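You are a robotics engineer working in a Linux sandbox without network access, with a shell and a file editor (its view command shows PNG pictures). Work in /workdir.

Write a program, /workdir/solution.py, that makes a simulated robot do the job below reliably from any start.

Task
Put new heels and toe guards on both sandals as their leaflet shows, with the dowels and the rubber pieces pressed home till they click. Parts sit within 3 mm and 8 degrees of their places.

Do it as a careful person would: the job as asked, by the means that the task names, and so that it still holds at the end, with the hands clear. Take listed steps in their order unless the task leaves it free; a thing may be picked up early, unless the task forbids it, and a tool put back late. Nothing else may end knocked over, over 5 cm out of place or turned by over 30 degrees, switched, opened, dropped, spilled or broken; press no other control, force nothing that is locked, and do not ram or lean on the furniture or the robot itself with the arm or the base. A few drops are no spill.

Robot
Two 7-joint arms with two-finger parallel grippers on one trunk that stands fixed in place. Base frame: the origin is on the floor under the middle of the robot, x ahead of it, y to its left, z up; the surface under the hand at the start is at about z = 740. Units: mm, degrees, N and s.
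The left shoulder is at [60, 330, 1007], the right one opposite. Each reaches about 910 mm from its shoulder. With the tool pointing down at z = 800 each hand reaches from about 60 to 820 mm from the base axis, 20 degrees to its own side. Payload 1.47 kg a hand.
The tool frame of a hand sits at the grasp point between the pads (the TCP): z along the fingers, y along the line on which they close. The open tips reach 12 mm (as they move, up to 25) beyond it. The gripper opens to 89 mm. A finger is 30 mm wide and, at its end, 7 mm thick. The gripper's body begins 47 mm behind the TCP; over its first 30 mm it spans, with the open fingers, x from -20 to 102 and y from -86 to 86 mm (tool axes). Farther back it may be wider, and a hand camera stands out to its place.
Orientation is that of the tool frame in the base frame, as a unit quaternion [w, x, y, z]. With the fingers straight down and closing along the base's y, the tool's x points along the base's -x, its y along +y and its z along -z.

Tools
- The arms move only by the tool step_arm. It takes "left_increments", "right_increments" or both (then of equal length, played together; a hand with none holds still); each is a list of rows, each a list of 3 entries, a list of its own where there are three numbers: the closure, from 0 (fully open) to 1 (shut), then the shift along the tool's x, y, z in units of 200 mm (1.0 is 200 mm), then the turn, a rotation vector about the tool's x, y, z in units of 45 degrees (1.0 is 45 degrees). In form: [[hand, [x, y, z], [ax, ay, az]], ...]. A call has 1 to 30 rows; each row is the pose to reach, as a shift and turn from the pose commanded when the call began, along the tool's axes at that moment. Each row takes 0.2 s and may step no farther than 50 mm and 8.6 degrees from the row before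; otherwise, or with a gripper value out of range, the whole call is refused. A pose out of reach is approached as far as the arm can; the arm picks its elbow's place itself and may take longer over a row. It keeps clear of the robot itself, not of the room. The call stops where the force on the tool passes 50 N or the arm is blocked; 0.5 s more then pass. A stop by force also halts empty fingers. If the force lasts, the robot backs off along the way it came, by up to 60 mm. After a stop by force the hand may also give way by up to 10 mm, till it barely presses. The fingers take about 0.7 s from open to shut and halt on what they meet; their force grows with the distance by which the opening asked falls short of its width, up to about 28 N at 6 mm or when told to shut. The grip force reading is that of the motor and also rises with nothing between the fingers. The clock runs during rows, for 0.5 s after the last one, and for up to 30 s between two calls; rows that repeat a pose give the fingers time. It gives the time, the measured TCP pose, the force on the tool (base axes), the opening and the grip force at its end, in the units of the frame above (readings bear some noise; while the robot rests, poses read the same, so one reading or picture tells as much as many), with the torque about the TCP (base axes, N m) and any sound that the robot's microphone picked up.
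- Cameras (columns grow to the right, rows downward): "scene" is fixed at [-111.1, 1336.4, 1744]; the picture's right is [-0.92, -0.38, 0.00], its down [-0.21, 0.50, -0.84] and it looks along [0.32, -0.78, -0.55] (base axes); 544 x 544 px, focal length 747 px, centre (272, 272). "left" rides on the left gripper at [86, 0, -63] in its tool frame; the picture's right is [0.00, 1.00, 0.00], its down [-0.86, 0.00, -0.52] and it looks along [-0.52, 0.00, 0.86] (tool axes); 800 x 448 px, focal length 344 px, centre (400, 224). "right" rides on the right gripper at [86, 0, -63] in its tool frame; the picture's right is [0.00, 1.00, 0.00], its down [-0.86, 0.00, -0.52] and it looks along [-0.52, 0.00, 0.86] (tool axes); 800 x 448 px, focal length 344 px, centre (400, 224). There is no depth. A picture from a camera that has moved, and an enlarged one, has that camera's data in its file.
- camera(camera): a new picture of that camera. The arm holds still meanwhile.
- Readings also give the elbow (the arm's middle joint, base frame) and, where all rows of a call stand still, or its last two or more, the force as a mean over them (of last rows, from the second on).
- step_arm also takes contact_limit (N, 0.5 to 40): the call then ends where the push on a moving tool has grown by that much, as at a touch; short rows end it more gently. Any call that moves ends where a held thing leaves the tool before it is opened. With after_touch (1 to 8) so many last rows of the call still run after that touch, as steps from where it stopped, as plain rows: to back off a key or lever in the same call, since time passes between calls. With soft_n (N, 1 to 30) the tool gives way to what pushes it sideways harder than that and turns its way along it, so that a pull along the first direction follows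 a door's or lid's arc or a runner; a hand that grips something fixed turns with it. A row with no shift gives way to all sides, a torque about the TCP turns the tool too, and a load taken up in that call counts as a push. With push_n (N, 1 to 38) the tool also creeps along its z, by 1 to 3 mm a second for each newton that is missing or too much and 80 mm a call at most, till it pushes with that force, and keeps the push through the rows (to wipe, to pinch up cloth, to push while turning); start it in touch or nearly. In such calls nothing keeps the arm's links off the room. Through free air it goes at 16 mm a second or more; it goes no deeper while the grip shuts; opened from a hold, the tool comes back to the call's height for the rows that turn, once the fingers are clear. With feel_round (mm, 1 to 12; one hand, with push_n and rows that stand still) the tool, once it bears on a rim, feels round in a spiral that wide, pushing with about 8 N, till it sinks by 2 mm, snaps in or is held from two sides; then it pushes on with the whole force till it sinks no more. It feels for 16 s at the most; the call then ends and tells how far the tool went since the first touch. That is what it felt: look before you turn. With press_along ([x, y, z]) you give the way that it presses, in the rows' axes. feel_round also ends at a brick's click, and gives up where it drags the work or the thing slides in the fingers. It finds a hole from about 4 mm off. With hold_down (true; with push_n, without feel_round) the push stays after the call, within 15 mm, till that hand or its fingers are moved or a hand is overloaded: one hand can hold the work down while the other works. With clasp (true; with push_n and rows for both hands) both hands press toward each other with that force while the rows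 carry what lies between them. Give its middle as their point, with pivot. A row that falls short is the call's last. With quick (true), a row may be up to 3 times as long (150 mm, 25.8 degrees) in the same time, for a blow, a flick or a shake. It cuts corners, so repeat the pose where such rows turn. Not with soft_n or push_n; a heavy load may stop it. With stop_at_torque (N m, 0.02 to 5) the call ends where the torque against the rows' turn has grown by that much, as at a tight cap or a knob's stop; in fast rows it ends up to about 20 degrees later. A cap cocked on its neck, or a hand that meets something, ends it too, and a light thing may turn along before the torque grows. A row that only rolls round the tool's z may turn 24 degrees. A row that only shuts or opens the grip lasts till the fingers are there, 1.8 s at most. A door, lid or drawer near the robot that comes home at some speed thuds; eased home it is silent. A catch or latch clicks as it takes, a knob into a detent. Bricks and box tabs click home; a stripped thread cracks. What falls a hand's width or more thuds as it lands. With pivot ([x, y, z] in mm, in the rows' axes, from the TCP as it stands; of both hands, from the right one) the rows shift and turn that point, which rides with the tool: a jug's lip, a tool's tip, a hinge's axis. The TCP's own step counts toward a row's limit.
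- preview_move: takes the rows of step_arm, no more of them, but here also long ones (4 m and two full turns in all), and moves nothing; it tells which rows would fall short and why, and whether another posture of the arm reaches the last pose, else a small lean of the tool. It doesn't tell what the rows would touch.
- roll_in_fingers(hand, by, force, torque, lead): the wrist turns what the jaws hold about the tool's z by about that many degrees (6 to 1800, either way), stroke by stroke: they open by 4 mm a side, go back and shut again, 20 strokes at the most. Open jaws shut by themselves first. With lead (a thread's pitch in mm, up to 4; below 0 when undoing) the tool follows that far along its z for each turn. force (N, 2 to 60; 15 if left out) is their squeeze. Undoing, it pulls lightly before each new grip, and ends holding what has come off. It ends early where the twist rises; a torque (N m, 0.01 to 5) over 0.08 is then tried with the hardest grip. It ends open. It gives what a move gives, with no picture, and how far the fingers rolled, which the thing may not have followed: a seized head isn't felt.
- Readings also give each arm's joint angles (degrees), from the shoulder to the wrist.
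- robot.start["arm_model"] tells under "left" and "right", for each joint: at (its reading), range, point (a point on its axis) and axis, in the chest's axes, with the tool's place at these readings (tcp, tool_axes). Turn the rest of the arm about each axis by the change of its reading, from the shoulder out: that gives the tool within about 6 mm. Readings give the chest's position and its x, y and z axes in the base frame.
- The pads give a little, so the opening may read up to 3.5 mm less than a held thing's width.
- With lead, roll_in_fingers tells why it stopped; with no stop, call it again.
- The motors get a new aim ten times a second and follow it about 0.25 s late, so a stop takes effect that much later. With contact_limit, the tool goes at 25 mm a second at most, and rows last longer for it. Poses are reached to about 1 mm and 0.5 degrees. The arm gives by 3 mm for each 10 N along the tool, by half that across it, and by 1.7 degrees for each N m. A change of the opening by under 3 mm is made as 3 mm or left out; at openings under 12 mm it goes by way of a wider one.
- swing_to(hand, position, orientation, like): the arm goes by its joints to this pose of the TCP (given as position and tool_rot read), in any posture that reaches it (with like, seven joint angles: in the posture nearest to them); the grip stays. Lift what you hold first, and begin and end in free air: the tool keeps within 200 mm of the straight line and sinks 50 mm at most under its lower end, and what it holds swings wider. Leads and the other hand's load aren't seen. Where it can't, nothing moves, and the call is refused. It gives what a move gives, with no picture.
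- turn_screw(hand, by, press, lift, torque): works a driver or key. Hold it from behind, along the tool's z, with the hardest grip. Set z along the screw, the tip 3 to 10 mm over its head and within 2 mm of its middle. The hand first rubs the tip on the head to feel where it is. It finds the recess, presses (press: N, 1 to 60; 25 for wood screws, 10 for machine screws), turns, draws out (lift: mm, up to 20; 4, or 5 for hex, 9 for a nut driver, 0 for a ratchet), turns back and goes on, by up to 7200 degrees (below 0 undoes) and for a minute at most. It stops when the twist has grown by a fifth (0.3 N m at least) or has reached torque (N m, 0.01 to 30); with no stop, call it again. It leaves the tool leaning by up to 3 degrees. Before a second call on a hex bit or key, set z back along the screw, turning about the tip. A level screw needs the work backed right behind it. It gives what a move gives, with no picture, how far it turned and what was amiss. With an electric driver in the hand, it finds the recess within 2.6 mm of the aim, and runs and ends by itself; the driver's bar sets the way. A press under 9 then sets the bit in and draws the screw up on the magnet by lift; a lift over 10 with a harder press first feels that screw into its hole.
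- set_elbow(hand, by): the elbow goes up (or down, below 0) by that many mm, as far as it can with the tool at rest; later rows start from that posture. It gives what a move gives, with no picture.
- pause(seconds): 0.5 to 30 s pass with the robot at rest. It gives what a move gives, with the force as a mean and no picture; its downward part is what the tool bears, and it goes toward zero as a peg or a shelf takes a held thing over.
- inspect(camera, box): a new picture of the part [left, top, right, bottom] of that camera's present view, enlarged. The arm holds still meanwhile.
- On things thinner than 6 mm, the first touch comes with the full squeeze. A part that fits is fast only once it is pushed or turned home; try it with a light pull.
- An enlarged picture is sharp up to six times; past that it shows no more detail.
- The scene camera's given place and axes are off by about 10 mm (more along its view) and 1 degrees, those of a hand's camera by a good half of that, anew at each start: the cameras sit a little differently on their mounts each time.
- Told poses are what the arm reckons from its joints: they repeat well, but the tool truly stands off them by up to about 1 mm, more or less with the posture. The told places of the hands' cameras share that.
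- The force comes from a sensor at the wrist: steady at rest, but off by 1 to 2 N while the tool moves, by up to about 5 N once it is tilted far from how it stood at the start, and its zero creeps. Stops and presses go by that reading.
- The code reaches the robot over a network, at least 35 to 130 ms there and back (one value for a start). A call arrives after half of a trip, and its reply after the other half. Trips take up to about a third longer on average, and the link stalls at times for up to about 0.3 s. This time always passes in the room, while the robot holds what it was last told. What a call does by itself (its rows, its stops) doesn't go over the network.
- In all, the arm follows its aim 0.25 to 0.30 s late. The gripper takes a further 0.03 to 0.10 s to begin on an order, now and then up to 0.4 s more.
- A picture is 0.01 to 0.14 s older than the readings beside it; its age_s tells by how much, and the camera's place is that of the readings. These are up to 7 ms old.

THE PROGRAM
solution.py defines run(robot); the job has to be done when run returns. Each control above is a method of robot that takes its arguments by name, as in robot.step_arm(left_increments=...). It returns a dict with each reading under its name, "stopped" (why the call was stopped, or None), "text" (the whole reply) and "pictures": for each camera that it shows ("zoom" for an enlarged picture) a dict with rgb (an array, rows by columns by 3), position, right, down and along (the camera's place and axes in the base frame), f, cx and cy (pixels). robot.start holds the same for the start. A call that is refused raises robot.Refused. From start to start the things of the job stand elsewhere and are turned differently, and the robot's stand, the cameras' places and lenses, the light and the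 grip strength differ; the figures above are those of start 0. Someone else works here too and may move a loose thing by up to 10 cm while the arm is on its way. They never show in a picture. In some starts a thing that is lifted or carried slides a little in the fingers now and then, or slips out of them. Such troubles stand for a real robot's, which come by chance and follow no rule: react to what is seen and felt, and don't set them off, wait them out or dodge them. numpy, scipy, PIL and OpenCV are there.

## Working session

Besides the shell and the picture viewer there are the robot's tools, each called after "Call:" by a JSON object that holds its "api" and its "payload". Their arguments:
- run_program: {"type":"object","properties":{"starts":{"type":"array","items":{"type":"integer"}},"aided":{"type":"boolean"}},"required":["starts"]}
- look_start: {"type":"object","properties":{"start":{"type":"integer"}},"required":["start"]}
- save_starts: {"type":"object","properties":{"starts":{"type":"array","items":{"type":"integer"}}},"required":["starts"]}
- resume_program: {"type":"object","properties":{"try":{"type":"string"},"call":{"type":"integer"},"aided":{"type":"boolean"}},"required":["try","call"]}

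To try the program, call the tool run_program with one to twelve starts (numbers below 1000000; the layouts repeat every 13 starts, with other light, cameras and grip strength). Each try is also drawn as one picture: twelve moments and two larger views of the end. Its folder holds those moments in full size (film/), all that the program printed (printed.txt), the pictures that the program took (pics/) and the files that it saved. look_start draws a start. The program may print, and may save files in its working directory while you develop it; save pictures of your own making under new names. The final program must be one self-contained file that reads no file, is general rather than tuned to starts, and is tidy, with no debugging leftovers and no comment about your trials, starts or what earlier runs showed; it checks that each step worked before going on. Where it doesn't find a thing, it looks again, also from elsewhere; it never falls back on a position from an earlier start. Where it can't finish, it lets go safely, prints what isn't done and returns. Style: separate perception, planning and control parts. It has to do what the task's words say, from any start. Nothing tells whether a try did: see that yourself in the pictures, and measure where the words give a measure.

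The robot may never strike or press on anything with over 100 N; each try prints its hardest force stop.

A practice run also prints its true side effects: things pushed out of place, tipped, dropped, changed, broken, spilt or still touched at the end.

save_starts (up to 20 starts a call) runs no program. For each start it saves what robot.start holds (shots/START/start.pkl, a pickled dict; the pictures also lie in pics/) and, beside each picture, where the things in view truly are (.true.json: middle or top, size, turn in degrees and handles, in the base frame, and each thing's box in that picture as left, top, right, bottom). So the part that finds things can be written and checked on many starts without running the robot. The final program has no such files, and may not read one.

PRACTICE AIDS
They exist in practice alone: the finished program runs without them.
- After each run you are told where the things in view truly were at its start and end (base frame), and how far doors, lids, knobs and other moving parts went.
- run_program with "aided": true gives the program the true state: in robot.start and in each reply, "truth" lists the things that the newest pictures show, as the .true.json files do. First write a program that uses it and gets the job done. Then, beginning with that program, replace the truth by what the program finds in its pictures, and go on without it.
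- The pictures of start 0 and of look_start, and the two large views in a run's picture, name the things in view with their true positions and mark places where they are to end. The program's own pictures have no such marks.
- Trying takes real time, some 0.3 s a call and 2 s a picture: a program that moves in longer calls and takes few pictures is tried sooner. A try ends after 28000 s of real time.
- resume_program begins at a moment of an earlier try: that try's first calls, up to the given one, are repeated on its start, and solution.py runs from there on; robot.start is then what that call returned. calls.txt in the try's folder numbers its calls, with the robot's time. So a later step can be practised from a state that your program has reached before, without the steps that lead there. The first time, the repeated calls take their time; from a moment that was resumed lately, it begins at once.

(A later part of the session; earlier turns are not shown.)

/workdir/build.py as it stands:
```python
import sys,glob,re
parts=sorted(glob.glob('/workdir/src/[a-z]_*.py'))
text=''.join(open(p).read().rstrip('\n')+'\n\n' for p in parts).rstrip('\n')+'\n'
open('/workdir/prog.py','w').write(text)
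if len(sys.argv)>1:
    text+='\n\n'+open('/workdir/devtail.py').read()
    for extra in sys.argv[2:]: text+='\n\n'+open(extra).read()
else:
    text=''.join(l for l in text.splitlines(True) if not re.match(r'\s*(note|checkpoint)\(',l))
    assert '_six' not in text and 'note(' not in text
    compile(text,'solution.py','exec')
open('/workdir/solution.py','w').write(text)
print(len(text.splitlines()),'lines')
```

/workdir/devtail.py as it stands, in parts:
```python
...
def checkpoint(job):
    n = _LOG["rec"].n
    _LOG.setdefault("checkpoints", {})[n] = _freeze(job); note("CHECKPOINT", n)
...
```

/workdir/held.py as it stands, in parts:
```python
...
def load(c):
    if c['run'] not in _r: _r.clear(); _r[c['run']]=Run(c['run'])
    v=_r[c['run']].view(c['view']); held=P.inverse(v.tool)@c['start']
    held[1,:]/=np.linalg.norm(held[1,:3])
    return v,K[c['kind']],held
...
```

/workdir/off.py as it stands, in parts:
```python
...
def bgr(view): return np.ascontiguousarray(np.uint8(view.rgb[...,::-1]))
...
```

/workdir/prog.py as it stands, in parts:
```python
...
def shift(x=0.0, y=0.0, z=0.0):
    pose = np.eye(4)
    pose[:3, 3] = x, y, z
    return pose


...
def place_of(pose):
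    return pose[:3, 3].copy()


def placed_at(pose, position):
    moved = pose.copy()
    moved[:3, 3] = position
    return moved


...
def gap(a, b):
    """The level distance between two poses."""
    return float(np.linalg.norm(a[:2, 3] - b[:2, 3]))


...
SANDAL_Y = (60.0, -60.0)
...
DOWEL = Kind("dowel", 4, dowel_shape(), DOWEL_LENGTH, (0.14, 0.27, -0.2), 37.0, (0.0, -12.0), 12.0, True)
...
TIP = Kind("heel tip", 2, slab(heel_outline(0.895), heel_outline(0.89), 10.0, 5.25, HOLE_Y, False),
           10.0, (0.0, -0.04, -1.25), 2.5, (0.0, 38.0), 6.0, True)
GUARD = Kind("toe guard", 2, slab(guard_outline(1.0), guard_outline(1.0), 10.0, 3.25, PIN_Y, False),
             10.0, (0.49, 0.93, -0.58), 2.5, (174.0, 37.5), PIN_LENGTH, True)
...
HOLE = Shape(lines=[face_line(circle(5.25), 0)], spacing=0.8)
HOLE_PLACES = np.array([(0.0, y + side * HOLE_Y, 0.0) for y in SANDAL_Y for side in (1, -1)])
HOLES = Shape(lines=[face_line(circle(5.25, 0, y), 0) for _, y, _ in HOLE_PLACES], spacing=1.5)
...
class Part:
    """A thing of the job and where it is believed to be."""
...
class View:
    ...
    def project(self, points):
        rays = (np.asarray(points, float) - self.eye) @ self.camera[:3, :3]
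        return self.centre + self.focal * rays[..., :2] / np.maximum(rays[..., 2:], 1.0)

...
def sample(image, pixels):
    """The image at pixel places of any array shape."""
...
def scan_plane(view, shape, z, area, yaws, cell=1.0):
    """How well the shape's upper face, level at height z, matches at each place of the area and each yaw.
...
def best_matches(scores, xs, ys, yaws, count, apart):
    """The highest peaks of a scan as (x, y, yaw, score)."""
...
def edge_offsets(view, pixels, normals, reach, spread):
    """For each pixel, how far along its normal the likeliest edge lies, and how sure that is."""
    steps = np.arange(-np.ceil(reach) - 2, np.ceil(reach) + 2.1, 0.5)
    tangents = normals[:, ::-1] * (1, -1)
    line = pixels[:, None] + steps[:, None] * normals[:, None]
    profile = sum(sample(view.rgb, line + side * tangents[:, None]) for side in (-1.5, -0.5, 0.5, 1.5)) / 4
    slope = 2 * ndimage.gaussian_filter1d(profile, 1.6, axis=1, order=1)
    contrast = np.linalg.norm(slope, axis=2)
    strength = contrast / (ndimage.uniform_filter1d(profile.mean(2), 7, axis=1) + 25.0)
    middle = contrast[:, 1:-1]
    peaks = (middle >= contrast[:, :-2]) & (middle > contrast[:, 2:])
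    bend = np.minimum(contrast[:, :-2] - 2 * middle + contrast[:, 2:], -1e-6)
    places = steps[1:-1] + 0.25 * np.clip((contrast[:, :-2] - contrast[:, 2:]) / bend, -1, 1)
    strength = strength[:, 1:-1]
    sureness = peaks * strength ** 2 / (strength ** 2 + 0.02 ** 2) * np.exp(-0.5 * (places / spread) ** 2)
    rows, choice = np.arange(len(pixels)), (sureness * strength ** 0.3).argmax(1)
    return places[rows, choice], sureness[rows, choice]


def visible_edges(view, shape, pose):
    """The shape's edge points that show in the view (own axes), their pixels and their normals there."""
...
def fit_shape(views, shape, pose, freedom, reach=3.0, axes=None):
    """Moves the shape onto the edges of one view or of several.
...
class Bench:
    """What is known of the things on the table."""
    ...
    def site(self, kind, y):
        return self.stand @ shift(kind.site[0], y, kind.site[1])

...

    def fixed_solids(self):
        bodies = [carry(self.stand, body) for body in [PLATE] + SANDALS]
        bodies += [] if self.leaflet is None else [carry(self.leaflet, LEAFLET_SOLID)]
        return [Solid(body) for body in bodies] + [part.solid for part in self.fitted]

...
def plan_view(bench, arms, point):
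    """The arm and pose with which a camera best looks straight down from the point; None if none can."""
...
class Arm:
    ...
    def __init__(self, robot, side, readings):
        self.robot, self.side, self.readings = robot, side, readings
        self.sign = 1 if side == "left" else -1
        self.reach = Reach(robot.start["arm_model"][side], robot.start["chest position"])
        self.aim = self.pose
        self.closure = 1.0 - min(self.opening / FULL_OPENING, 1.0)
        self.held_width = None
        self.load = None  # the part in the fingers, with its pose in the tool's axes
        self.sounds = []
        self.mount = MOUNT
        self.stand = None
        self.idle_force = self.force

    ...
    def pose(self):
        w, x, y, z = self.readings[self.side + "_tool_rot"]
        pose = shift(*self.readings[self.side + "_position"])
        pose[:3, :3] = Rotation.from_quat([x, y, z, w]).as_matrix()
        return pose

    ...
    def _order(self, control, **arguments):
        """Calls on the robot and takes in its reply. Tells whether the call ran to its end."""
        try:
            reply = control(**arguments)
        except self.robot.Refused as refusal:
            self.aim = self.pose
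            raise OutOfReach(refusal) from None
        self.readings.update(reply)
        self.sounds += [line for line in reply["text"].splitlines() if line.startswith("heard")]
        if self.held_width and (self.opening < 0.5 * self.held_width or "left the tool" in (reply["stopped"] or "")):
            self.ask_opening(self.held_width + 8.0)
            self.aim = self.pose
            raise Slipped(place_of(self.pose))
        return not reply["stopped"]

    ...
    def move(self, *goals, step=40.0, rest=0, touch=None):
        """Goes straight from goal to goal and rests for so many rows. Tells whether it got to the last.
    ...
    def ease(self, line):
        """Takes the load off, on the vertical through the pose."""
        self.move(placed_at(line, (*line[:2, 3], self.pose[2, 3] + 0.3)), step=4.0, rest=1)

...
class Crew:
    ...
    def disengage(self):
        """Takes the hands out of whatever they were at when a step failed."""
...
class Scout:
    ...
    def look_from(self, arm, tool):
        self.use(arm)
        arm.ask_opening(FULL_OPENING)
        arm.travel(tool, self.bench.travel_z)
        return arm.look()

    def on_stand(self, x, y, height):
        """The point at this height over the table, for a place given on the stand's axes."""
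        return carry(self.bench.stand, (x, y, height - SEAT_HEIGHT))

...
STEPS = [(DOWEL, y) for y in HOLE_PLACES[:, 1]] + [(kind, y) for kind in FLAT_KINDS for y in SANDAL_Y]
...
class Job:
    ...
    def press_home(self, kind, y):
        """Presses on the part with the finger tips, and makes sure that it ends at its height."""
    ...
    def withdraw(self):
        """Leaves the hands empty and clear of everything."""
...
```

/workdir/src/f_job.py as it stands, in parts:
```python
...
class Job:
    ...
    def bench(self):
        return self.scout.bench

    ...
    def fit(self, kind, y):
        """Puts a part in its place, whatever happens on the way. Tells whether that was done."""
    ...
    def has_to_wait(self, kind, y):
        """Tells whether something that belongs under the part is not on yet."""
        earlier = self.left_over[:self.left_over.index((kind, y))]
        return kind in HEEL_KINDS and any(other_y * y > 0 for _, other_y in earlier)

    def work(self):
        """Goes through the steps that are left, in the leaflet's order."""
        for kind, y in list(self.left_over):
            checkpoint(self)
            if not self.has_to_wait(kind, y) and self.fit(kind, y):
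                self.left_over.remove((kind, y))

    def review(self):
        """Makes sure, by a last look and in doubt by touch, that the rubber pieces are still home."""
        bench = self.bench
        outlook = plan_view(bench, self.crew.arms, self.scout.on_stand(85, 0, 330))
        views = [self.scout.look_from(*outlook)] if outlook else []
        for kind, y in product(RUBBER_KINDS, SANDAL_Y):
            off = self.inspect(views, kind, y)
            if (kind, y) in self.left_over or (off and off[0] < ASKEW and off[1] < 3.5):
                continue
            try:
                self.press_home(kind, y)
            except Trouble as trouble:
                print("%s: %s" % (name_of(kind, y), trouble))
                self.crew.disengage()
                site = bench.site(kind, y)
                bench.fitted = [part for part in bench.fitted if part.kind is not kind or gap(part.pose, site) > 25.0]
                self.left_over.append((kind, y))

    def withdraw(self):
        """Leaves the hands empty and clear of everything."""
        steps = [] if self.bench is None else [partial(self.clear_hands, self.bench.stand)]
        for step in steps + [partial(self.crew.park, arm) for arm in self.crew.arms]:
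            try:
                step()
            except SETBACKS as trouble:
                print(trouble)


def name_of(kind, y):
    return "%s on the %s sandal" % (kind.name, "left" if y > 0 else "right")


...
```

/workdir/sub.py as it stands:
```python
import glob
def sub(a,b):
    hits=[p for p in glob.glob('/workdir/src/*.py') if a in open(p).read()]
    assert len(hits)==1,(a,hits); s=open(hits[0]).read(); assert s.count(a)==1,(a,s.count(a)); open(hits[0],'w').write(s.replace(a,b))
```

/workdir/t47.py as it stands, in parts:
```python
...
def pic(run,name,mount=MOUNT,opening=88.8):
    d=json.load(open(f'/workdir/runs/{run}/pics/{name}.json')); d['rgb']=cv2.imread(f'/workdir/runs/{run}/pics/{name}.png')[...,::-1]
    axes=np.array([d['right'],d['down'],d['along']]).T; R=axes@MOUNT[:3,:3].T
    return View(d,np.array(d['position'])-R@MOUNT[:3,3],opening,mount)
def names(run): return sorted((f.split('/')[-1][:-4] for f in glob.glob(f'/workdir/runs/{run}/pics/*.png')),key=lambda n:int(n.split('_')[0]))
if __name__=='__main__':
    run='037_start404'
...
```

View /tmp/o.png

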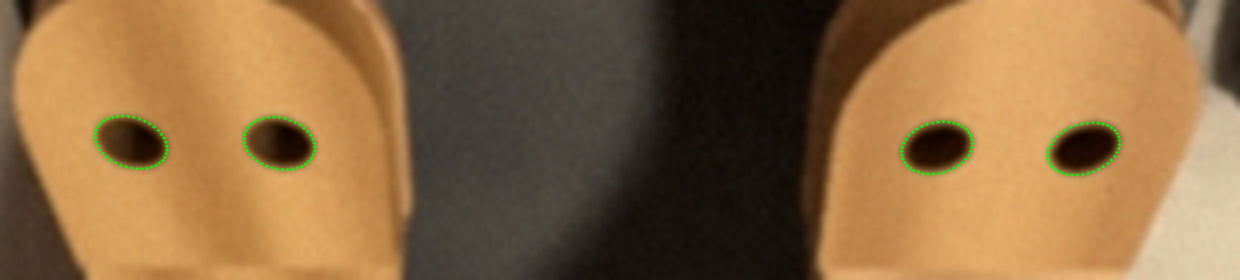

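```bash
cd /workdir && cat > t48.py <<'EOF'
from t47 import *
from scipy.optimize import curve_fit
from scipy.special import erf
def probe(run,n,xy):
    view=pic(run,n); stand=shift(*xy,815)
    leeway=35.;yaws=[0.]; sight = place_of(stand) - view.eye; matches = []
    for scale in np.arange(0.94, 1.07, 0.02):
        x, y, z = view.eye + scale * sight
        scan = scan_plane(view, HOLES, z, (x - leeway, x + leeway, y - leeway, y + leeway), yaws)
        matches += [(score, x, y, z) for x, y, _, score in best_matches(*scan, yaws, 1, leeway)]
    row = fit_shape(view, HOLES, placed_at(stand, max(matches)[1:]), (3, 3, 6, 2, 0, 2), reach=2.5).pose
    out=[]; sup=[]
    base=view.rgb.copy()
    for g in (1,2.2):
        view.rgb=255*(base/255)**g; offs=[]
        for place in HOLE_PLACES:
            h=fit_shape(view, HOLE, row @ shift(*place), (1, 1, 0, 0, 0, 0), reach=0.8)
            pts,px,nn,_=visible_edges(view,HOLE,h.pose)
            nn=nn*np.sign(((px-px.mean(0))*nn).sum(1,keepdims=True))
            p,s=edge_offsets(view,px,nn,3,2); offs.append(np.median(p)); sup.append(h.support)
            if g==1:
                st=np.arange(-5,5.1,.5); prof=sample(base,px[:,None]+st[:,None]*nn[:,None]).mean((0,2))
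                out.append(curve_fit(lambda x,a,b,c,s:a+b*erf((x-c)/s/2**.5),st,prof,(80,50,0,1))[0][3])
        out.append(np.mean(offs))
    print(run,n,'blur %.2f'%np.median(out[:4]),'offset gamma %.2f linear %.2f'%(out[4],out[5]),np.round(sup,2),'bright',np.median(base,(0,1)))
XY={0:(380,-10),3:(380,-10),5:(380,-10),8:(380,-10),9:(380,-10),12:(380,-10),1:(480,-10),2:(480,-10),4:(380,40),11:(380,40),6:(380,-110),7:(430,40),10:(530,-60)}
if __name__=='__main__':
  for s in range(400,412):
    run='037_start%d'%s; N=[n for n in names(run) if not n.startswith('000')]
    for side in ('right','left'):
        L=[n for n in N if n.endswith(side)]
        if L: probe(run,L[0],XY[s%13])
EOF
python3 t48.py
```

```text
037_start400 005_right blur 0.63 offset gamma -0.29 linear -0.05 [0.92 0.93 0.94 0.95 1.   1.   1.   0.99] bright [163. 132. 102.]
037_start400 027_left blur 0.69 offset gamma -0.38 linear -0.09 [0.87 0.88 0.9  0.91 0.99 0.99 0.99 0.99] bright [199. 158. 121.]
037_start401 005_right blur 0.60 offset gamma -0.41 linear -0.16 [0.84 0.88 0.88 0.9  0.97 0.99 0.97 0.98] bright [231. 185. 136.]
037_start401 027_left blur 0.53 offset gamma -0.28 linear -0.09 [0.93 0.92 0.95 0.95 0.99 0.99 0.99 0.99] bright [172. 130.  94.]
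037_start402 005_right blur 0.41 offset gamma -0.15 linear -0.06 [0.98 0.97 0.98 0.98 1.   0.99 0.99 0.99] bright [190. 161. 125.]
037_start402 027_left blur 0.40 offset gamma -0.17 linear -0.08 [0.97 0.97 0.98 0.98 0.99 0.99 0.99 0.99] bright [176. 148. 110.]
037_start403 005_right blur 0.53 offset gamma -0.28 linear -0.09 [0.91 0.92 0.95 0.96 0.99 0.99 0.99 0.99] bright [215. 172. 136.]
037_start403 025_left blur 0.49 offset gamma -0.20 linear -0.04 [0.96 0.96 0.97 0.97 1.   1.   0.99 0.99] bright [195. 162. 127.]
037_start404 005_right blur 1.12 offset gamma -0.70 linear -0.15 [0.61 0.62 0.69 0.73 0.98 0.98 0.97 0.98] bright [170. 142. 104.]
037_start405 005_right blur 0.52 offset gamma -0.23 linear -0.07 [0.94 0.95 0.96 0.97 0.99 0.99 0.99 1.  ] bright [155. 120.  89.]
037_start405 030_left blur 0.63 offset gamma -0.33 linear -0.07 [0.9  0.92 0.92 0.92 0.99 0.99 0.99 0.99] bright [169. 138. 109.]
037_start406 004_right blur 0.37 offset gamma -0.10 linear -0.05 [0.98 0.98 0.99 0.99 0.99 1.   0.99 1.  ] bright [177. 139. 104.]
037_start406 025_left blur 0.79 offset gamma -0.50 linear -0.11 [0.78 0.81 0.82 0.87 0.99 0.99 0.98 0.99] bright [174. 146. 114.]
037_start407 005_right blur 0.23 offset gamma -0.19 linear -0.06 [0.96 0.96 0.97 0.98 1.   0.99 0.99 1.  ] bright [177. 143. 110.]
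037_start407 027_left blur 0.58 offset gamma -0.34 linear -0.09 [0.89 0.89 0.93 0.94 0.99 0.99 0.99 0.99] bright [161. 130.  99.]
037_start408 004_right blur 0.38 offset gamma -0.14 linear -0.07 [0.97 0.98 0.99 0.99 0.99 0.99 0.99 1.  ] bright [195. 164. 126.]
037_start408 025_left blur 0.58 offset gamma -0.31 linear -0.07 [0.91 0.91 0.93 0.95 0.99 0.99 0.99 0.99] bright [186. 152. 116.]
037_start409 004_right blur 0.55 offset gamma -0.30 linear -0.09 [0.92 0.92 0.94 0.94 0.99 0.99 0.99 0.99] bright [191. 157. 125.]
037_start409 023_left blur 0.69 offset gamma -0.44 linear -0.12 [0.84 0.81 0.87 0.91 0.99 0.98 0.99 0.99] bright [181. 147. 109.]
037_start410 004_right blur 0.80 offset gamma -0.48 linear -0.09 [0.8  0.82 0.85 0.86 0.99 0.99 0.99 0.99] bright [167. 134. 103.]
037_start410 027_left blur 0.63 offset gamma -0.42 linear -0.13 [0.85 0.84 0.89 0.89 0.99 0.98 0.99 0.98] bright [143. 120.  88.]
037_start411 004_right blur 0.51 offset gamma -0.27 linear -0.09 [0.93 0.93 0.95 0.95 0.99 0.99 0.99 0.99] bright [196. 163. 130.]
037_start411 025_left blur 0.52 offset gamma -0.25 linear -0.06 [0.93 0.94 0.96 0.96 0.99 0.99 0.99 1.  ] bright [166. 133. 102.]/workdir/t48.py:23: OptimizeWarning: Covariance of the parameters could not be estimated
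  out.append(curve_fit(lambda x,a,b,c,s:a+b*erf((x-c)/s/2**.5),st,prof,(80,50,0,1))[0][3])
```

Call:
{"api": "save_starts", "payload": {"starts": [500,501,502,503,504,505,506,507,508,509,510,511,512,513,514,515,516,517,518,519]}}

```text
shots/500: start.pkl, pics/000_scene.true.json, pics/000_right.true.json, pics/000_left.true.json
shots/501: start.pkl, pics/000_scene.true.json, pics/000_right.true.json, pics/000_left.true.json
shots/502: start.pkl, pics/000_scene.true.json, pics/000_right.true.json, pics/000_left.true.json
shots/503: start.pkl, pics/000_scene.true.json, pics/000_right.true.json, pics/000_left.true.json
shots/504: start.pkl, pics/000_scene.true.json, pics/000_right.true.json, pics/000_left.true.json
shots/505: start.pkl, pics/000_scene.true.json, pics/000_right.true.json, pics/000_left.true.json
shots/506: start.pkl, pics/000_scene.true.json, pics/000_right.true.json, pics/000_left.true.json
shots/507: start.pkl, pics/000_scene.true.json, pics/000_right.true.json, pics/000_left.true.json
shots/508: start.pkl, pics/000_scene.true.json, pics/000_right.true.json, pics/000_left.true.json
shots/509: start.pkl, pics/000_scene.true.json, pics/000_right.true.json, pics/000_left.true.json
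shots/510: start.pkl, pics/000_scene.true.json, pics/000_right.true.json, pics/000_left.true.json
shots/511: start.pkl, pics/000_scene.true.json, pics/000_right.true.json, pics/000_left.true.json
shots/512: start.pkl, pics/000_scene.true.json, pics/000_right.true.json, pics/000_left.true.json
shots/513: start.pkl, pics/000_scene.true.json, pics/000_right.true.json, pics/000_left.true.json
shots/514: start.pkl, pics/000_scene.true.json, pics/000_right.true.json, pics/000_left.true.json
shots/515: start.pkl, pics/000_scene.true.json, pics/000_right.true.json, pics/000_left.true.json
shots/516: start.pkl, pics/000_scene.true.json, pics/000_right.true.json, pics/000_left.true.json
shots/517: start.pkl, pics/000_scene.true.json, pics/000_right.true.json, pics/000_left.true.json
shots/518: start.pkl, pics/000_scene.true.json, pics/000_right.true.json, pics/000_left.true.json
shots/519: start.pkl, pics/000_scene.true.json, pics/000_right.true.json, pics/000_left.true.json
```

```bash
cd /workdir && cat > camstat.py <<'EOF'
import cv2,numpy as np,glob,sys
def stat(f):
    g=cv2.imread(f)[...,::-1].astype(np.float32); lin=((g/255)**2.2).mean(2)
    def gm(s):
        b=cv2.GaussianBlur(lin,(0,0),s); return np.hypot(cv2.Sobel(b,cv2.CV_32F,1,0),cv2.Sobel(b,cv2.CV_32F,0,1))
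    a,b=gm(0.7),gm(2.0)
    m=(a>np.percentile(a,97))&(a>=cv2.dilate(a,np.ones((3,3)))*0.97)&(b>=cv2.dilate(b,np.ones((5,5)))*0.9)
    r=np.percentile((a/b)[m],50); s2=(4.5-r*r*1.0)/(r*r-1)
    y=g.mean(2); hp=y-cv2.GaussianBlur(y,(0,0),1.5); flat=(b<np.percentile(b,40))
    noise=1.48*np.median(np.abs(hp[flat]))
    tab=np.percentile(g.reshape(-1,3),75,axis=0)
    return np.sqrt(max(s2,0)),noise,tab,(g.max(2)>253).mean()
if __name__=='__main__':
    rows=[]
    for d in sorted(set(glob.glob('/workdir/shots/*')+glob.glob('/workdir/runs/0[23][678]_start*'))):
        s=d.split('/')[-1].split('start')[-1]
        for side in ('left','right'):
            fs=glob.glob(d+'/pics/000_%s.png'%side)
            if fs: rows.append((s,side,*stat(fs[0])))
    rows=list({(r[0],r[1]):r for r in rows}.values())
    print(len(rows))
    def top(name,key,n=7):
        R=sorted(rows,key=key)[::-1]; print(name,'median %.2f |'%np.median([key(r) for r in rows]),' '.join('%s%s:%.2f'%(r[0],r[1][0],key(r)) for r in R[:n]))
    top('blur',lambda r:r[2],12); top('noise',lambda r:r[3]); top('bright',lambda r:r[4].mean()); top('dark',lambda r:-r[4].mean()); top('sat',lambda r:r[5])
    top('warm',lambda r:r[4][0]/r[4][2]); top('cold',lambda r:-r[4][0]/r[4][2])
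EOF
python3 camstat.py
```

```text
168
blur median 0.00 | 404r:0.82 308r:0.73 509l:0.72 510r:0.70 300l:0.70 501l:0.69 506r:0.68 111r:0.66 4r:0.65 515r:0.63 113r:0.62 507l:0.62
noise median 1.04 | 505r:2.16 205l:2.15 211r:2.13 204l:2.12 3l:2.11 514r:2.09 200r:2.07
bright median 190.83 | 504l:239.33 517l:239.00 11l:235.00 210l:234.67 206l:233.00 203l:231.00 114l:228.33
dark median -190.83 | 211r:-128.00 500r:-136.67 309r:-138.00 305r:-145.33 514l:-147.33 110r:-148.67 208r:-149.33
sat median 0.01 | 504l:0.29 210l:0.26 517l:0.22 312l:0.22 115l:0.21 4l:0.20 400l:0.19
warm median 1.23 | 308r:1.50 110r:1.48 208r:1.47 107r:1.47 513r:1.42 200l:1.41 0r:1.41
cold median -1.23 | 104l:-0.84 2l:-1.00 11l:-1.06 203l:-1.08 406l:-1.11 108r:-1.11 300l:-1.11/workdir/camstat.py:8: RuntimeWarning: invalid value encountered in divide
  r=np.percentile((a/b)[m],50); s2=(4.5-r*r*1.0)/(r*r-1)
/workdir/camstat.py:8: RuntimeWarning: divide by zero encountered in divide
  r=np.percentile((a/b)[m],50); s2=(4.5-r*r*1.0)/(r*r-1)
```

```bash
cd /workdir && cat > t49.py <<'EOF'
from t47 import *
run='037_start403'; N=names(run); print(N[-8:])
ims=[]
for n in N[-6:]:
    v=pic(run,n,opening=50); im=bgr(v); best=None
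    for y in (50,-70):
        p=v.project(np.array([560,y,858.]))
        if 30<p[0]<770 and 30<p[1]<420 and y==50:
            x0,y0=int(np.clip(p[0]-100,0,600)),int(np.clip(p[1]-75,0,298))
            ims.append(cv2.resize(im[y0:y0+150,x0:x0+200],None,fx=2,fy=2,interpolation=cv2.INTER_CUBIC)); cv2.putText(ims[-1],n,(5,20),0,.6,(255,255,255),1)
cv2.imwrite('/tmp/o.png',np.hstack(ims[-3:])); print(len(ims))
EOF
python3 t49.py; sed -n 268,282p runs/037_start403/calls.txt; grep -h -A3 -E '^(END|UNSURE|PRESS)' runs/027_start*/trace.txt | grep END | sed -e 's/, / /g' | awk '{print $2}' | sort | uniq -c; grep -h -o 'heard[^]]*' runs/027_start*/trace.txt runs/036*/trace.txt | sed 's/[0-9.]\+/N/g' | sort | uniq -c | sort -rn | head
```

```text
['310_right', '312_right', '318_right', '336_right', '339_right', '346_right', '362_right', '365_right']
3
268 462.0 s step_arm
269 463.6 s step_arm
270 463.8 s camera
271 467.3 s step_arm
272 467.5 s camera
273 468.5 s step_arm
274 472.3 s step_arm
275 473.4 s step_arm
276 474.6 s step_arm
277 479.1 s step_arm
278 479.2 s camera
279 481.4 s step_arm
280 483.8 s step_arm
281 484.6 s step_arm
282 485.4 s step_arm
     50 False
     95 True
    113 heard: snap'
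      5 heard: thud'
      5 heard: snap', 'stops so far: N, the hardest at N N'
      2 heard: thud', 'stopped in row N (right hand): the held thing left the tool; the commanded pose is now the measured one'
      1 heard: thud, thud, thud, thud'
      1 heard: thud, thud', 'stopped in row N (left hand): the held thing left the tool; the commanded pose is now the measured one'
      1 heard: thud', 'stops so far: N, the hardest at N N', 'stopped in row N (right hand): the held thing left the tool; the commanded pose is now the measured one'
      1 heard: thud', 'stops so far: N, the hardest at N N', 'stopped in row N (left hand): the held thing left the tool; the commanded pose is now the measured one'
      1 heard: thud', 'stopped in row N (left hand): the held thing left the tool; the commanded pose is now the measured one'
      1 heard: pop', 'stops so far: N, the hardest at N N'
```

View /tmp/o.png

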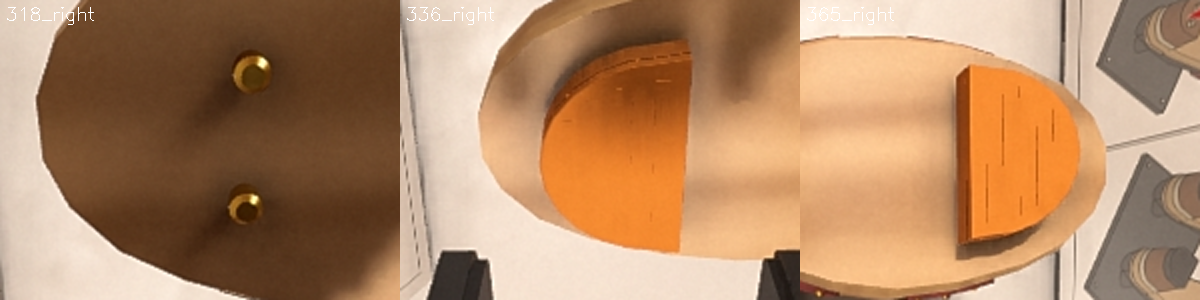

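```bash
cd /workdir && cat > ex/g403.py <<'EOF'
def experiment(robot):
    job = Job(robot); job.scout.bench = b = Bench(shift(380.3, -10, 815))
    b.fitted = [Part(k, b.site(k, y)) for k, y in STEPS]
    def show():
        arm, tool = plan_view(b, job.crew.arms, job.scout.on_stand(85, 0, 330)); job.scout.look_from(arm, tool)
        print([t for t in robot.truth if t["name"] == "toe guard"])
    show()
    for y in SANDAL_Y:
        job.press_home(GUARD, y); print(y, [a.sounds for a in job.crew.arms])
    show(); job.withdraw()
EOF
python3 build.py dev ex/g403.py
```

```text
2581 lines
```

Call:
{"api": "resume_program", "payload": {"try": "037_start403", "call": 325, "aided": true}}

```text
start 403: the program ran to its end; ended at 597 s after 34 calls; force stops 0; side effects: none; picture: runs/039_start403/film.png
truly, at the start (base frame, mm): heel lift middle [288.0, 224.0, 744.0], turned -175.0 degrees; heel block middle [456.0, 162.0, 755.0], turned 76.0 degrees; heel lift middle [375.0, 205.0, 744.0], turned -89.0 degrees; heel block middle [554.0, 141.0, 755.0], turned -158.0 degrees; dowel middle [287.0, 84.0, 773.0], turned -107.0 degrees; dowel middle [274.0, 41.0, 773.0], turned -107.0 degrees; heel tip middle [467.0, -194.0, 745.0], turned 81.0 degrees; toe guard middle [254.0, -150.0, 745.0], turned -116.0 degrees; dowel middle [261.0, -3.0, 773.0], turned -107.0 degrees; dowel middle [248.0, -46.0, 773.0], turned -107.0 degrees; heel tip middle [565.0, -199.0, 745.0], turned 15.0 degrees; toe guard middle [377.0, -165.0, 745.0], turned -108.0 degrees; foam cover middle [480.0, 315.0, 766.0], turned -90.0 degrees; phone middle [410.0, 350.0, 779.0], turned -90.0 degrees; upper pole middle [550.0, 305.0, 781.0], turned -90.0 degrees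; microphone middle [480.0, 395.0, 786.0], turned -90.0 degrees
truly, at the end (base frame, mm): heel lift middle [378.0, -70.0, 819.0], turned -90.0 degrees; heel block middle [379.0, 49.0, 838.0], turned -91.0 degrees; heel lift middle [378.0, 49.0, 819.0], turned -90.0 degrees; heel block middle [378.0, -70.0, 838.0], turned -90.0 degrees; heel tip middle [379.0, 50.0, 859.0], turned -90.0 degrees; toe guard middle [559.0, -70.0, 858.0], turned -90.0 degrees; heel tip middle [379.0, -70.0, 859.0], turned -90.0 degrees; toe guard middle [560.0, 50.0, 858.0], turned -90.0 degrees; microphone middle [480.0, 395.0, 786.0], turned -90.0 degrees; ring light base middle [440.0, 550.0, 756.0], turned -90.0 degrees; lower pole middle [550.0, 395.0, 789.0], turned -90.0 degrees; phone middle [410.0, 350.0, 779.0], turned -90.0 degrees; ring light parts board middle [480.0, 350.0, 752.0], turned -90.0 degrees; foam cover middle [480.0, 315.0, 766.0], turned -90.0 degrees; upper pole middle [550.0, 305.0, 781.0], turned -90.0 degrees; ring light leaflet middle [734.0, 550.0, 873.0], turned -90.0 degrees
[{'name': 'toe guard', 'centre': [559.0, -70.0, 858.0], 'size': [52.0, 33.0, 10.0], 'yaw': -90.0, 'tilt': 0, 'foot_top_z': [853.0, 864.0]}, {'name': 'toe guard', 'centre': [560.0, 50.0, 860.0], 'size': [52.0, 33.0, 10.0], 'yaw': -89.0, 'tilt': 0, 'foot_top_z': [854.0, 865.0]}]
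60.0 [['heard: snap'], []]
-60.0 [[], []]
[{'name': 'toe guard', 'centre': [559.0, -70.0, 858.0], 'size': [52.0, 33.0, 10.0], 'yaw': -90.0, 'tilt': 0, 'foot_top_z': [853.0, 864.0]}, {'name': 'toe guard', 'centre': [560.0, 50.0, 858.0], 'size': [52.0, 33.0, 10.0], 'yaw': -90.0, 'tilt': 0, 'foot_top_z': [853.0, 864.0]}]
calls 34 real 34
```

```bash
cd /workdir && cat > solution.py <<'EOF'
def run(robot):
    s = robot.start
    print([l for l in s["text"].splitlines() if not l.startswith(("left", "right", "chest", "truth"))], s["right_position"], s["right_tool_rot"], s["right_wrist_force"], s["right_grip_width"])
    r = robot.camera(camera="scene")
    print([(t["centre"], t["tilt"], t["foot_top_z"]) for t in r["truth"] if t["name"] == "toe guard"])
EOF
```

```text
(no output)
```

Call:
{"api": "resume_program", "payload": {"try": "037_start403", "call": 290, "aided": true}}

```text
start 403: the program ran to its end; ended at 493 s after 1 calls; force stops 0; side effects: sd toe1 is still touched; picture: runs/040_start403/film.png
truly, at the start (base frame, mm): heel lift middle [288.0, 224.0, 744.0], turned -175.0 degrees; heel block middle [456.0, 162.0, 755.0], turned 76.0 degrees; heel lift middle [375.0, 205.0, 744.0], turned -89.0 degrees; heel block middle [554.0, 141.0, 755.0], turned -158.0 degrees; dowel middle [287.0, 84.0, 773.0], turned -107.0 degrees; dowel middle [274.0, 41.0, 773.0], turned -107.0 degrees; heel tip middle [467.0, -194.0, 745.0], turned 81.0 degrees; toe guard middle [254.0, -150.0, 745.0], turned -116.0 degrees; dowel middle [261.0, -3.0, 773.0], turned -107.0 degrees; dowel middle [248.0, -46.0, 773.0], turned -107.0 degrees; heel tip middle [565.0, -199.0, 745.0], turned 15.0 degrees; toe guard middle [377.0, -165.0, 745.0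], turned -108.0 degrees; foam cover middle [480.0, 315.0, 766.0], turned -90.0 degrees; phone middle [410.0, 350.0, 779.0], turned -90.0 degrees; upper pole middle [550.0, 305.0, 781.0], turned -90.0 degrees; microphone middle [480.0, 395.0, 786.0], turned -90.0 degrees
truly, at the end (base frame, mm): heel lift middle [378.0, -70.0, 819.0], turned -90.0 degrees; heel block middle [379.0, 49.0, 838.0], turned -91.0 degrees; heel lift middle [378.0, 49.0, 819.0], turned -90.0 degrees; heel block middle [378.0, -70.0, 838.0], turned -90.0 degrees; heel tip middle [379.0, 50.0, 859.0], turned -90.0 degrees; toe guard middle [254.0, -150.0, 745.0], turned -116.0 degrees; heel tip middle [379.0, -70.0, 859.0], turned -90.0 degrees; toe guard middle [560.0, 50.0, 859.0], turned -90.0 degrees; sandal leaflet middle [730.0, -22.0, 873.0], turned -91.0 degrees; microphone middle [480.0, 395.0, 786.0], turned -90.0 degrees; upper pole middle [550.0, 305.0, 781.0], turned -90.0 degrees; ring light base middle [440.0, 550.0, 756.0], turned -90.0 degrees; lower pole middle [550.0, 395.0, 789.0], turned -90.0 degrees; phone middle [410.0, 350.0, 779.0], turned -90.0 degrees; foam cover middle [480.0, 315.0, 766.0], turned -90.0 degrees; ring light parts board middle [480.0, 350.0, 752.0], turned -90.0 degrees
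['clock: 492.4', 'heard: snap'] [559.9, 50.7, 878.0] [0.004, 0.71, -0.705, -0.003] [-4.6, -1.5, 20.5] 32.8
[([254.0, -150.0, 745.0], 0, [740.0, 750.0]), ([560.0, 50.0, 859.0], 0, [853.0, 864.0])]
```

Call:
{"api": "resume_program", "payload": {"try": "037_start403", "call": 292, "aided": true}}

```text
start 403: the program ran to its end; ended at 495 s after 1 calls; force stops 0; side effects: sd toe1 is still touched; picture: runs/041_start403/film.png
truly, at the start (base frame, mm): heel lift middle [288.0, 224.0, 744.0], turned -175.0 degrees; heel block middle [456.0, 162.0, 755.0], turned 76.0 degrees; heel lift middle [375.0, 205.0, 744.0], turned -89.0 degrees; heel block middle [554.0, 141.0, 755.0], turned -158.0 degrees; dowel middle [287.0, 84.0, 773.0], turned -107.0 degrees; dowel middle [274.0, 41.0, 773.0], turned -107.0 degrees; heel tip middle [467.0, -194.0, 745.0], turned 81.0 degrees; toe guard middle [254.0, -150.0, 745.0], turned -116.0 degrees; dowel middle [261.0, -3.0, 773.0], turned -107.0 degrees; dowel middle [248.0, -46.0, 773.0], turned -107.0 degrees; heel tip middle [565.0, -199.0, 745.0], turned 15.0 degrees; toe guard middle [377.0, -165.0, 745.0], turned -108.0 degrees; foam cover middle [480.0, 315.0, 766.0], turned -90.0 degrees; phone middle [410.0, 350.0, 779.0], turned -90.0 degrees; upper pole middle [550.0, 305.0, 781.0], turned -90.0 degrees; microphone middle [480.0, 395.0, 786.0], turned -90.0 degrees
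truly, at the end (base frame, mm): heel lift middle [378.0, -70.0, 819.0], turned -90.0 degrees; heel block middle [379.0, 49.0, 838.0], turned -91.0 degrees; heel lift middle [378.0, 49.0, 819.0], turned -90.0 degrees; heel block middle [378.0, -70.0, 838.0], turned -90.0 degrees; toe guard middle [254.0, -150.0, 745.0], turned -116.0 degrees; heel tip middle [379.0, -70.0, 859.0], turned -90.0 degrees; toe guard middle [560.0, 50.0, 860.0], turned -90.0 degrees; sandal leaflet middle [730.0, -22.0, 873.0], turned -91.0 degrees; microphone middle [480.0, 395.0, 786.0], turned -90.0 degrees; upper pole middle [550.0, 305.0, 781.0], turned -90.0 degrees; ring light base middle [440.0, 550.0, 756.0], turned -90.0 degrees; lower pole middle [550.0, 395.0, 789.0], turned -90.0 degrees; phone middle [410.0, 350.0, 779.0], turned -90.0 degrees; foam cover middle [480.0, 315.0, 766.0], turned -90.0 degrees; ring light parts board middle [480.0, 350.0, 752.0], turned -90.0 degrees; dowel block middle [267.0, 19.0, 751.0], turned -107.0 degrees
['clock: 495.0', 'heard: pop'] [560.2, 50.7, 879.1] [0.011, 0.709, -0.705, -0.005] [-0.6, -0.2, 2.6] 32.8
[([254.0, -150.0, 745.0], 0, [740.0, 750.0]), ([560.0, 50.0, 860.0], 1, [854.0, 865.0])]
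```

```bash
cd /workdir && cp old/final_037.py solution.py; grep -h -B14 -A6 'heard: pop' runs/0*/trace.txt | cut -c1-170 | sed 's/, / /g' | tail -n 70 | grep -v '^--' | tail -n 44; grep -l 'heard: pop' runs/0*/trace.txt
```

```text
LAY [625.31 124.61 738.18 -0.0 0.0 -90.08]
   #923 r 22 1752.3 [703.6 -1.4 918.5] F [-0.6 -0.3 -0.3] w 32.8 j7 97.8 ['stops so far: 2']
GOAL [609.5 -19.14 876.72 127.17 -127.18 -0.77] entry z 882.72
   #403 r 7 797.6 [609.7 -19.5 879.2] F [0.9 -0.2 1.9] w 32.8 j7 127.6 ['stops so far: 1 the hardest at 50 N' 'stopped in row 7 (right hand): the force on the tool 
   #404 r 1 798.4 [609.7 -19.3 879.0] F [0.3 -0.6 4.2] w 32.8 j7 127.7 ['stops so far: 1 the hardest at 50 N']
   #405 r 1 799.2 [609.9 -19.5 879.0] F [-0.5 -1.3 5.7] w 32.8 j7 127.3 ['stops so far: 1 the hardest at 50 N']
   #406 r 1 800.0 [609.8 -19.5 878.9] F [0.4 -1.3 6.4] w 32.8 j7 127.4 ['stops so far: 1 the hardest at 50 N']
   #407 r 1 800.8 [609.9 -19.2 878.8] F [-1.1 -2.1 8.9] w 32.8 j7 127.1 ['stops so far: 1 the hardest at 50 N']
ENTER toe guard 2.48 2.08 8.2
   #408 r 1 801.6 [609.8 -19.3 878.8] F [0.8 -1.4 11.3] w 32.8 j7 127.4 ['stops so far: 1 the hardest at 50 N']
   #409 r 1 802.4 [609.7 -19.4 878.7] F [0.8 -0.4 13.4] w 32.8 j7 127.5 ['stops so far: 1 the hardest at 50 N']
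   #410 r 1 803.2 [609.5 -19.2 878.8] F [-0.5 -1.8 15.7] w 32.8 j7 127.2 ['stops so far: 1 the hardest at 50 N']
   #411 r 1 804.0 [609.7 -19.2 878.7] F [0.5 -1.5 16.6] w 32.8 j7 127.1 ['stops so far: 1 the hardest at 50 N']
   #412 r 1 804.8 [609.5 -19.1 877.9] F [-1.0 -2.9 18.0] w 32.8 j7 127.5 ['heard: snap' 'stops so far: 1 the hardest at 50 N']
   #413 r 1 805.6 [609.4 -19.2 877.8] F [-1.2 -2.1 21.6] w 32.8 j7 127.5 ['stops so far: 1 the hardest at 50 N']
END True 1.08 20.9
   #414 r 6 807.4 [609.4 -19.2 877.9] F [1.2 -0.1 1.1] w 32.8 j7 127.4 ['heard: pop' 'stops so far: 1 the hardest at 50 N']
   #415 r 1 808.4 [609.3 -19.2 877.9] F [1.0 0.0 0.6] w 43.3 j7 127.4 ['heard: snap' 'stops so far: 1 the hardest at 50 N']
   #416 r 5 810.1 [608.7 -19.0 933.3] F [0.5 0.0 0.7] w 43.3 j7 126.6 ['stops so far: 1 the hardest at 50 N']
   #417 camera {'camera': 'right'}
INSPECT toe guard [-0.52 -0.84 2.12 -2.02 0.25 0.19] 0.95
   #418 r 22 815.3 [473.3 40.0 970.3] F [0.6 -0.4 1.1] w 88.9 j7 75.4 ['stops so far: 1 the hardest at 50 N']
   #419 r 3 816.5 [473.3 40.0 970.4] F [0.6 -0.4 1.1] w 88.9 j7 75.4 ['stops so far: 1 the hardest at 50 N']
   #295 l 23 643.2 [424.0 101.9 948.3] F [0.2 -0.8 -0.2] w 88.9 j7 -58.5 
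   #296 camera {'camera': 'left'}
   #297 l 22 648.2 [424.2 102.1 948.1] F [0.5 -0.1 -0.1] w 88.9 j7 88.7 
   #298 l 12 651.2 [424.1 102.1 948.0] F [0.2 -0.1 -0.3] w 88.9 j7 130.2 
   #299 camera {'camera': 'left'}
EXAMINE dowel [424.13 102.2 829.33] [430.38 103.16 836.52] tilt 30.21 0.68 False False
  TRUE [([0.0 49.0 91.0] [430.0 89.0 831.0] 1) ([0.0 70.0 91.0] [430.0 110.0 831.0] 178)]
PLAN dowel left [430.38 103.16 836.52] (np.float64(-89.58989701744325) array([-1.28879883e-16  3.50000000e+01  0.00000000e+00])) 10.0 6.97 True
   #300 l 13 684.8 [430.5 91.7 947.8] F [-0.1 1.1 -0.4] w 25.6 j7 150.1 
   #301 camera {'camera': 'left'}
SIGHT dowel [429.92 116.41 812.33 23.68 23.67 -87.74] 0.44
   #302 l 1 685.7 [429.6 91.2 947.9] F [-0.2 1.2 -0.3] w 25.6 j7 149.8 
   #303 l 15 689.3 [429.6 91.2 877.6] F [-0.1 1.2 -0.2] w 25.6 j7 155.0 
   #304 l 1 690.3 [429.5 91.2 877.6] F [-0.3 1.2 -0.1] w 10.1 j7 155.0 
   #305 l 3 691.5 [429.7 91.4 902.7] F [0.0 1.3 -0.6] w 10.1 j7 152.9 ['heard: pop']
   #306 l 5 693.0 [429.7 91.2 909.2] F [-0.1 1.0 -0.6] w 10.1 j7 152.4 
   #307 camera {'camera': 'left'}
INHAND [0.6 0.57 0.58 0.58 0.51 0.53 0.64 0.63 0.61 0.57 0.46 0.49 0.54 0.55 0.56 0.56]
HOLD [0.31 -0.55 0.01 -0.32 -0.16 -0.0] 0.6
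   #308 l 22 699.0 [430.8 7.5 952.6] F [0.8 -0.9 -0.3] w 10.1 j7 2.9 
   #309 l 14 702.4 [430.6 -27.4 948.0] F [-0.1 -0.8 -0.3] w 10.1 j7 -46.4 
runs/022_start1/trace.txt
runs/022_start10/trace.txt
runs/027_start202/trace.txt
runs/032_start7/trace.txt
```

```bash
cd /workdir && python3 - <<'EOF'
import pickle,glob,collections
c=collections.Counter()
for f in glob.glob('runs/0[23]*/log.pkl'):
    try: l=pickle.load(open(f,'rb'))
    except Exception: continue
    for n,name,k,r in l['calls']:
        for line in r.get('text','').splitlines():
            if line.startswith('heard'): c[(name,line[:40])]+=1
print(c.most_common(20))
EOF
for r in 022_start1 022_start10; do grep -B3 -A1 'heard: pop' runs/$r/trace.txt | cut -c1-130 | sed 's/, / /g'; done; grep -n 'ease(' src/*.py
```

```text
[(('step_arm', 'heard: snap'), 244), (('step_arm', 'heard: thud'), 89), (('step_arm', 'heard: thud, thud'), 9), (('step_arm', 'heard: pop'), 3)]
   #459 l 1 1015.0 [651.7 53.4 953.4] F [-0.2 0.0 -0.1] w 66.8 j7 -119.2 
   #460 l 16 1018.9 [652.1 53.3 882.5] F [-0.2 0.1 -0.2] w 66.8 j7 -118.8 
   #461 l 1 1020.5 [652.8 52.3 883.1] F [2.9 -2.6 -0.2] w 50.8 j7 -118.7 
   #462 l 3 1021.7 [652.6 53.9 908.5] F [-0.5 0.1 -0.1] w 50.8 j7 -119.0 ['heard: pop']
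   #463 l 5 1023.4 [652.0 53.8 910.1] F [0.0 0.3 -0.3] w 50.8 j7 -118.9 
   #917 r 1 1739.9 [710.2 -9.0 949.5] F [-1.0 -0.1 0.0] w 48.8 j7 110.4 ['stops so far: 2']
   #918 r 15 1743.5 [710.1 -8.5 880.9] F [0.3 0.1 1.7] w 49.1 j7 107.6 ['stops so far: 2']
   #919 r 1 1745.1 [710.4 -9.1 882.5] F [0.7 -0.8 4.2] w 32.8 j7 107.8 ['stops so far: 2']
   #920 r 3 1746.3 [709.7 -8.9 904.5] F [-0.6 -0.1 -0.5] w 32.8 j7 108.7 ['heard: pop' 'stops so far: 2']
   #921 r 5 1747.9 [709.8 -8.6 907.7] F [-0.6 -0.2 -0.4] w 32.8 j7 108.7 ['stops so far: 2']
src/d_control.py:213:    def ease(self, line):
src/f_job.py:119:        arm.ease(tool)
src/f_job.py:207:        arm.ease(tool)
src/f_job.py:234:            arm.ease(tool)
src/f_job.py:260:        arm.ease(tool)
```

```bash
cd /workdir && cat > /tmp/e.py <<'EOF'
import sys; sys.path.insert(0,'/workdir')
from sub import sub
sub('''        self.sounds = []
        self.mount''','''        self.sounds = []
        self.heard_pop = False  # the sound of a push fit that comes apart
        self.mount''')
sub('''        self.sounds += [line for line in reply["text"].splitlines() if line.startswith("heard")]
''','''        heard = [line for line in reply["text"].splitlines() if line.startswith("heard")]
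        self.sounds += heard
        self.heard_pop |= any("pop" in sound for sound in heard)
''')
sub('''    def ease(self, line):
        """Takes the load off, on the vertical through the pose."""
        self.move(placed_at(line, (*line[:2, 3], self.pose[2, 3] + 0.3)), step=4.0, rest=1)
''','''    def ease(self):
        """Takes most of the load off; a light push stays, lest the fingers lever out what they have pressed in."""
        self.move(shift(z=-0.07 * np.clip(self.push, 0.0, 20.0)) @ self.pose, step=4.0, rest=1)
''')
s=open('/workdir/src/f_job.py').read().replace('arm.ease(tool)','arm.ease()')
a=s.index('    def work(self):'); b=s.index('    def withdraw(self):')
s=s[:a]+'''    def work(self):
        """Goes through the steps that are left, in the leaflet's order."""
        for kind, y in list(self.left_over):
            checkpoint(self)
            if not self.has_to_wait(kind, y) and self.fit(kind, y):
                self.left_over.remove((kind, y))
            if any(arm.heard_pop for arm in self.crew.arms):
                self.review()

    def review(self):
        """Presses once more on each dowel and rubber piece that lies open; one that is not home is to be done anew."""
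        for arm in self.crew.arms:
            arm.heard_pop = False
        for kind, y in STEPS:
            covered = kind is DOWEL and (TIP, SANDAL_Y[int(y < 0)]) not in self.left_over
            if not kind.clicks or covered or (kind, y) in self.left_over:
                continue
            try:
                self.press_home(kind, y)
            except Trouble as trouble:
                print("%s: %s" % (name_of(kind, y), trouble))
                self.crew.disengage()
                self.bench.strike_off(kind, y)
                self.left_over = [step for step in STEPS if step in self.left_over or step == (kind, y)]

'''+s[b:]
open('/workdir/src/f_job.py','w').write(s)
sub('''    def fixed_solids(self):''','''    def strike_off(self, kind, y):
        """Strikes a part off the list of those that are in place."""
        self.fitted = [part for part in self.fitted if part.kind is not kind or gap(part.pose, self.site(kind, y)) > 10]

    def fixed_solids(self):''')
sub('''    slope = 2 * ndimage.gaussian_filter1d(profile, 1.6, axis=1, order=1)
    contrast = np.linalg.norm(slope, axis=2)
    strength = contrast / (ndimage.uniform_filter1d(profile.mean(2), 7, axis=1) + 25.0)
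    middle = contrast[:, 1:-1]
    peaks = (middle >= contrast[:, :-2]) & (middle > contrast[:, 2:])
    bend = np.minimum(contrast[:, :-2] - 2 * middle + contrast[:, 2:], -1e-6)
    places = steps[1:-1] + 0.25 * np.clip((contrast[:, :-2] - contrast[:, 2:]) / bend, -1, 1)
    strength = strength[:, 1:-1]
''','''    light = 255.0 * (profile / 255.0) ** 2.2  # a blurred edge lies where the light, not the grey level, is steepest
    contrast, slope = [np.linalg.norm(ndimage.gaussian_filter1d(values, 1.6, axis=1, order=1), axis=2)
                       for values in (profile, light)]
    strength = (2 * contrast / (ndimage.uniform_filter1d(profile.mean(2), 7, axis=1) + 25.0))[:, 1:-1]
    before, middle, after = slope[:, :-2], slope[:, 1:-1], slope[:, 2:]
    peaks = (middle >= before) & (middle > after)
    places = steps[1:-1] + 0.25 * np.clip((before - after) / np.minimum(before - 2 * middle + after, -1e-6), -1, 1)
''')
EOF
python3 /tmp/e.py && python3 build.py && python3 lint.py && cat t41.py | head -40; ls runs | sed 's/_start.*//' | uniq -c | tr '\n' ' '; ls runs/*/log.pkl | sed 's/_start.*//' | uniq -c | tr '\n' ' '
```

```text
2463 lines
once: []
"""replays recorded examines with the present code"""
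from t34 import *
import re,ast,time
KINDS={k.name:k for k in (DOWEL,)+FLAT_KINDS}
def cases(name,limit=45):
    r,js=thaw(name)
    truth={n:rep['truth'] for n,_,_,rep in r.log['calls'] if rep.get('truth')}
    byn={v['picture']['n']:i for i,v in enumerate(r.log['views'])}
    n=0;cams=[];k=0
    for l in open(r.d+'/trace.txt'):
        m=re.match(r'\s+#(\d+) (\S+)',l)
        if m:
            n=int(m.group(1))
            if m.group(2)=='camera': cams.append(n)
        m=re.match(r'EXAMINE (\D+) (\[.*?\]) (\[.*?\]) tilt (\S+) (\S+) (\S+) ?(\S*)',l)
        if m:
            k+=1
            if k>limit: return
            kind=KINDS[m.group(1)]; bench=js[max(q for q in js if q<=n)].bench
            if not hasattr(bench,'rack_moved'): bench.rack_moved=False
            tr=[t for q in cams[-2:] for t in truth.get(q,[]) if t['name']==kind.name]
            seated=[p.middle for p in bench.fitted+[p for p in bench.loose if bench.is_ready(p)] if p.kind is kind]
            tr=[np.array(t['centre']) for t in tr if all(np.linalg.norm(np.array(t['centre'])-s)>6 for s in seated)]
            yield dict(run=name,k=k,kind=kind,point=np.array(ast.literal_eval(m.group(2))),mid=np.array(ast.literal_eval(m.group(3))),
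                       sup=float(m.group(5)),rej=m.group(6)=='True' or m.group(7)=='True',bench=bench,views=[r.view(byn[q]) for q in cams[-2:]],truth=tr)
if __name__=='__main__':
    out=[]
    for name in sys.argv[2:]:
        try:
            for c in cases(name):
                b=c['bench']; kind=c['kind']
                res={}
                for mode in (0,1):
                    views=[v.behind(b.solids()) for v in c['views']]
                    if mode: views=[v.knowing(b.loose+b.fitted) for v in views]
                    fit=fit_fallen(views,kind,c['point'],b.table_points(15.0))
                    part=b.settled(kind,fit.pose)
                    pts=carry(part.pose,skin(kind.shape.corners,4.0))
                    res[mode]=dict(sup=fit.support,mid=part.middle,tilt=tilt_of(part.pose),pose=part.pose,raw=fit.pose,
                        true=min([np.linalg.norm(t-part.middle) for t in c['truth']],default=99),
      1 002       1 003       1 004       1 005       1 006       1 007       1 008       1 009       2 010       8 011       1 012       1 013       1 014       6 015       1 016       3 017      10 018       5 019       1 020       6 021       4 022      12 023       6 024       6 025      12 026      12 027      12 028       1 029       1 030       8 031       8 032       1 033       2 034       8 035       6 036      12 037       1 039       1 040       1 041       1 runs/003       1 runs/004       1 runs/005       1 runs/007       1 runs/008       1 runs/009       2 runs/010       8 runs/011       1 runs/012       1 runs/013       1 runs/014       6 runs/015       1 runs/016       3 runs/017      10 runs/018       5 runs/019       1 runs/020       6 runs/021       4 runs/022      12 runs/023       6 runs/024       6 runs/025      12 runs/027       1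 runs/029       1 runs/030       8 runs/031       8 runs/032       1 runs/033       2 runs/034       8 runs/035       6 runs/036       1 runs/039 
```

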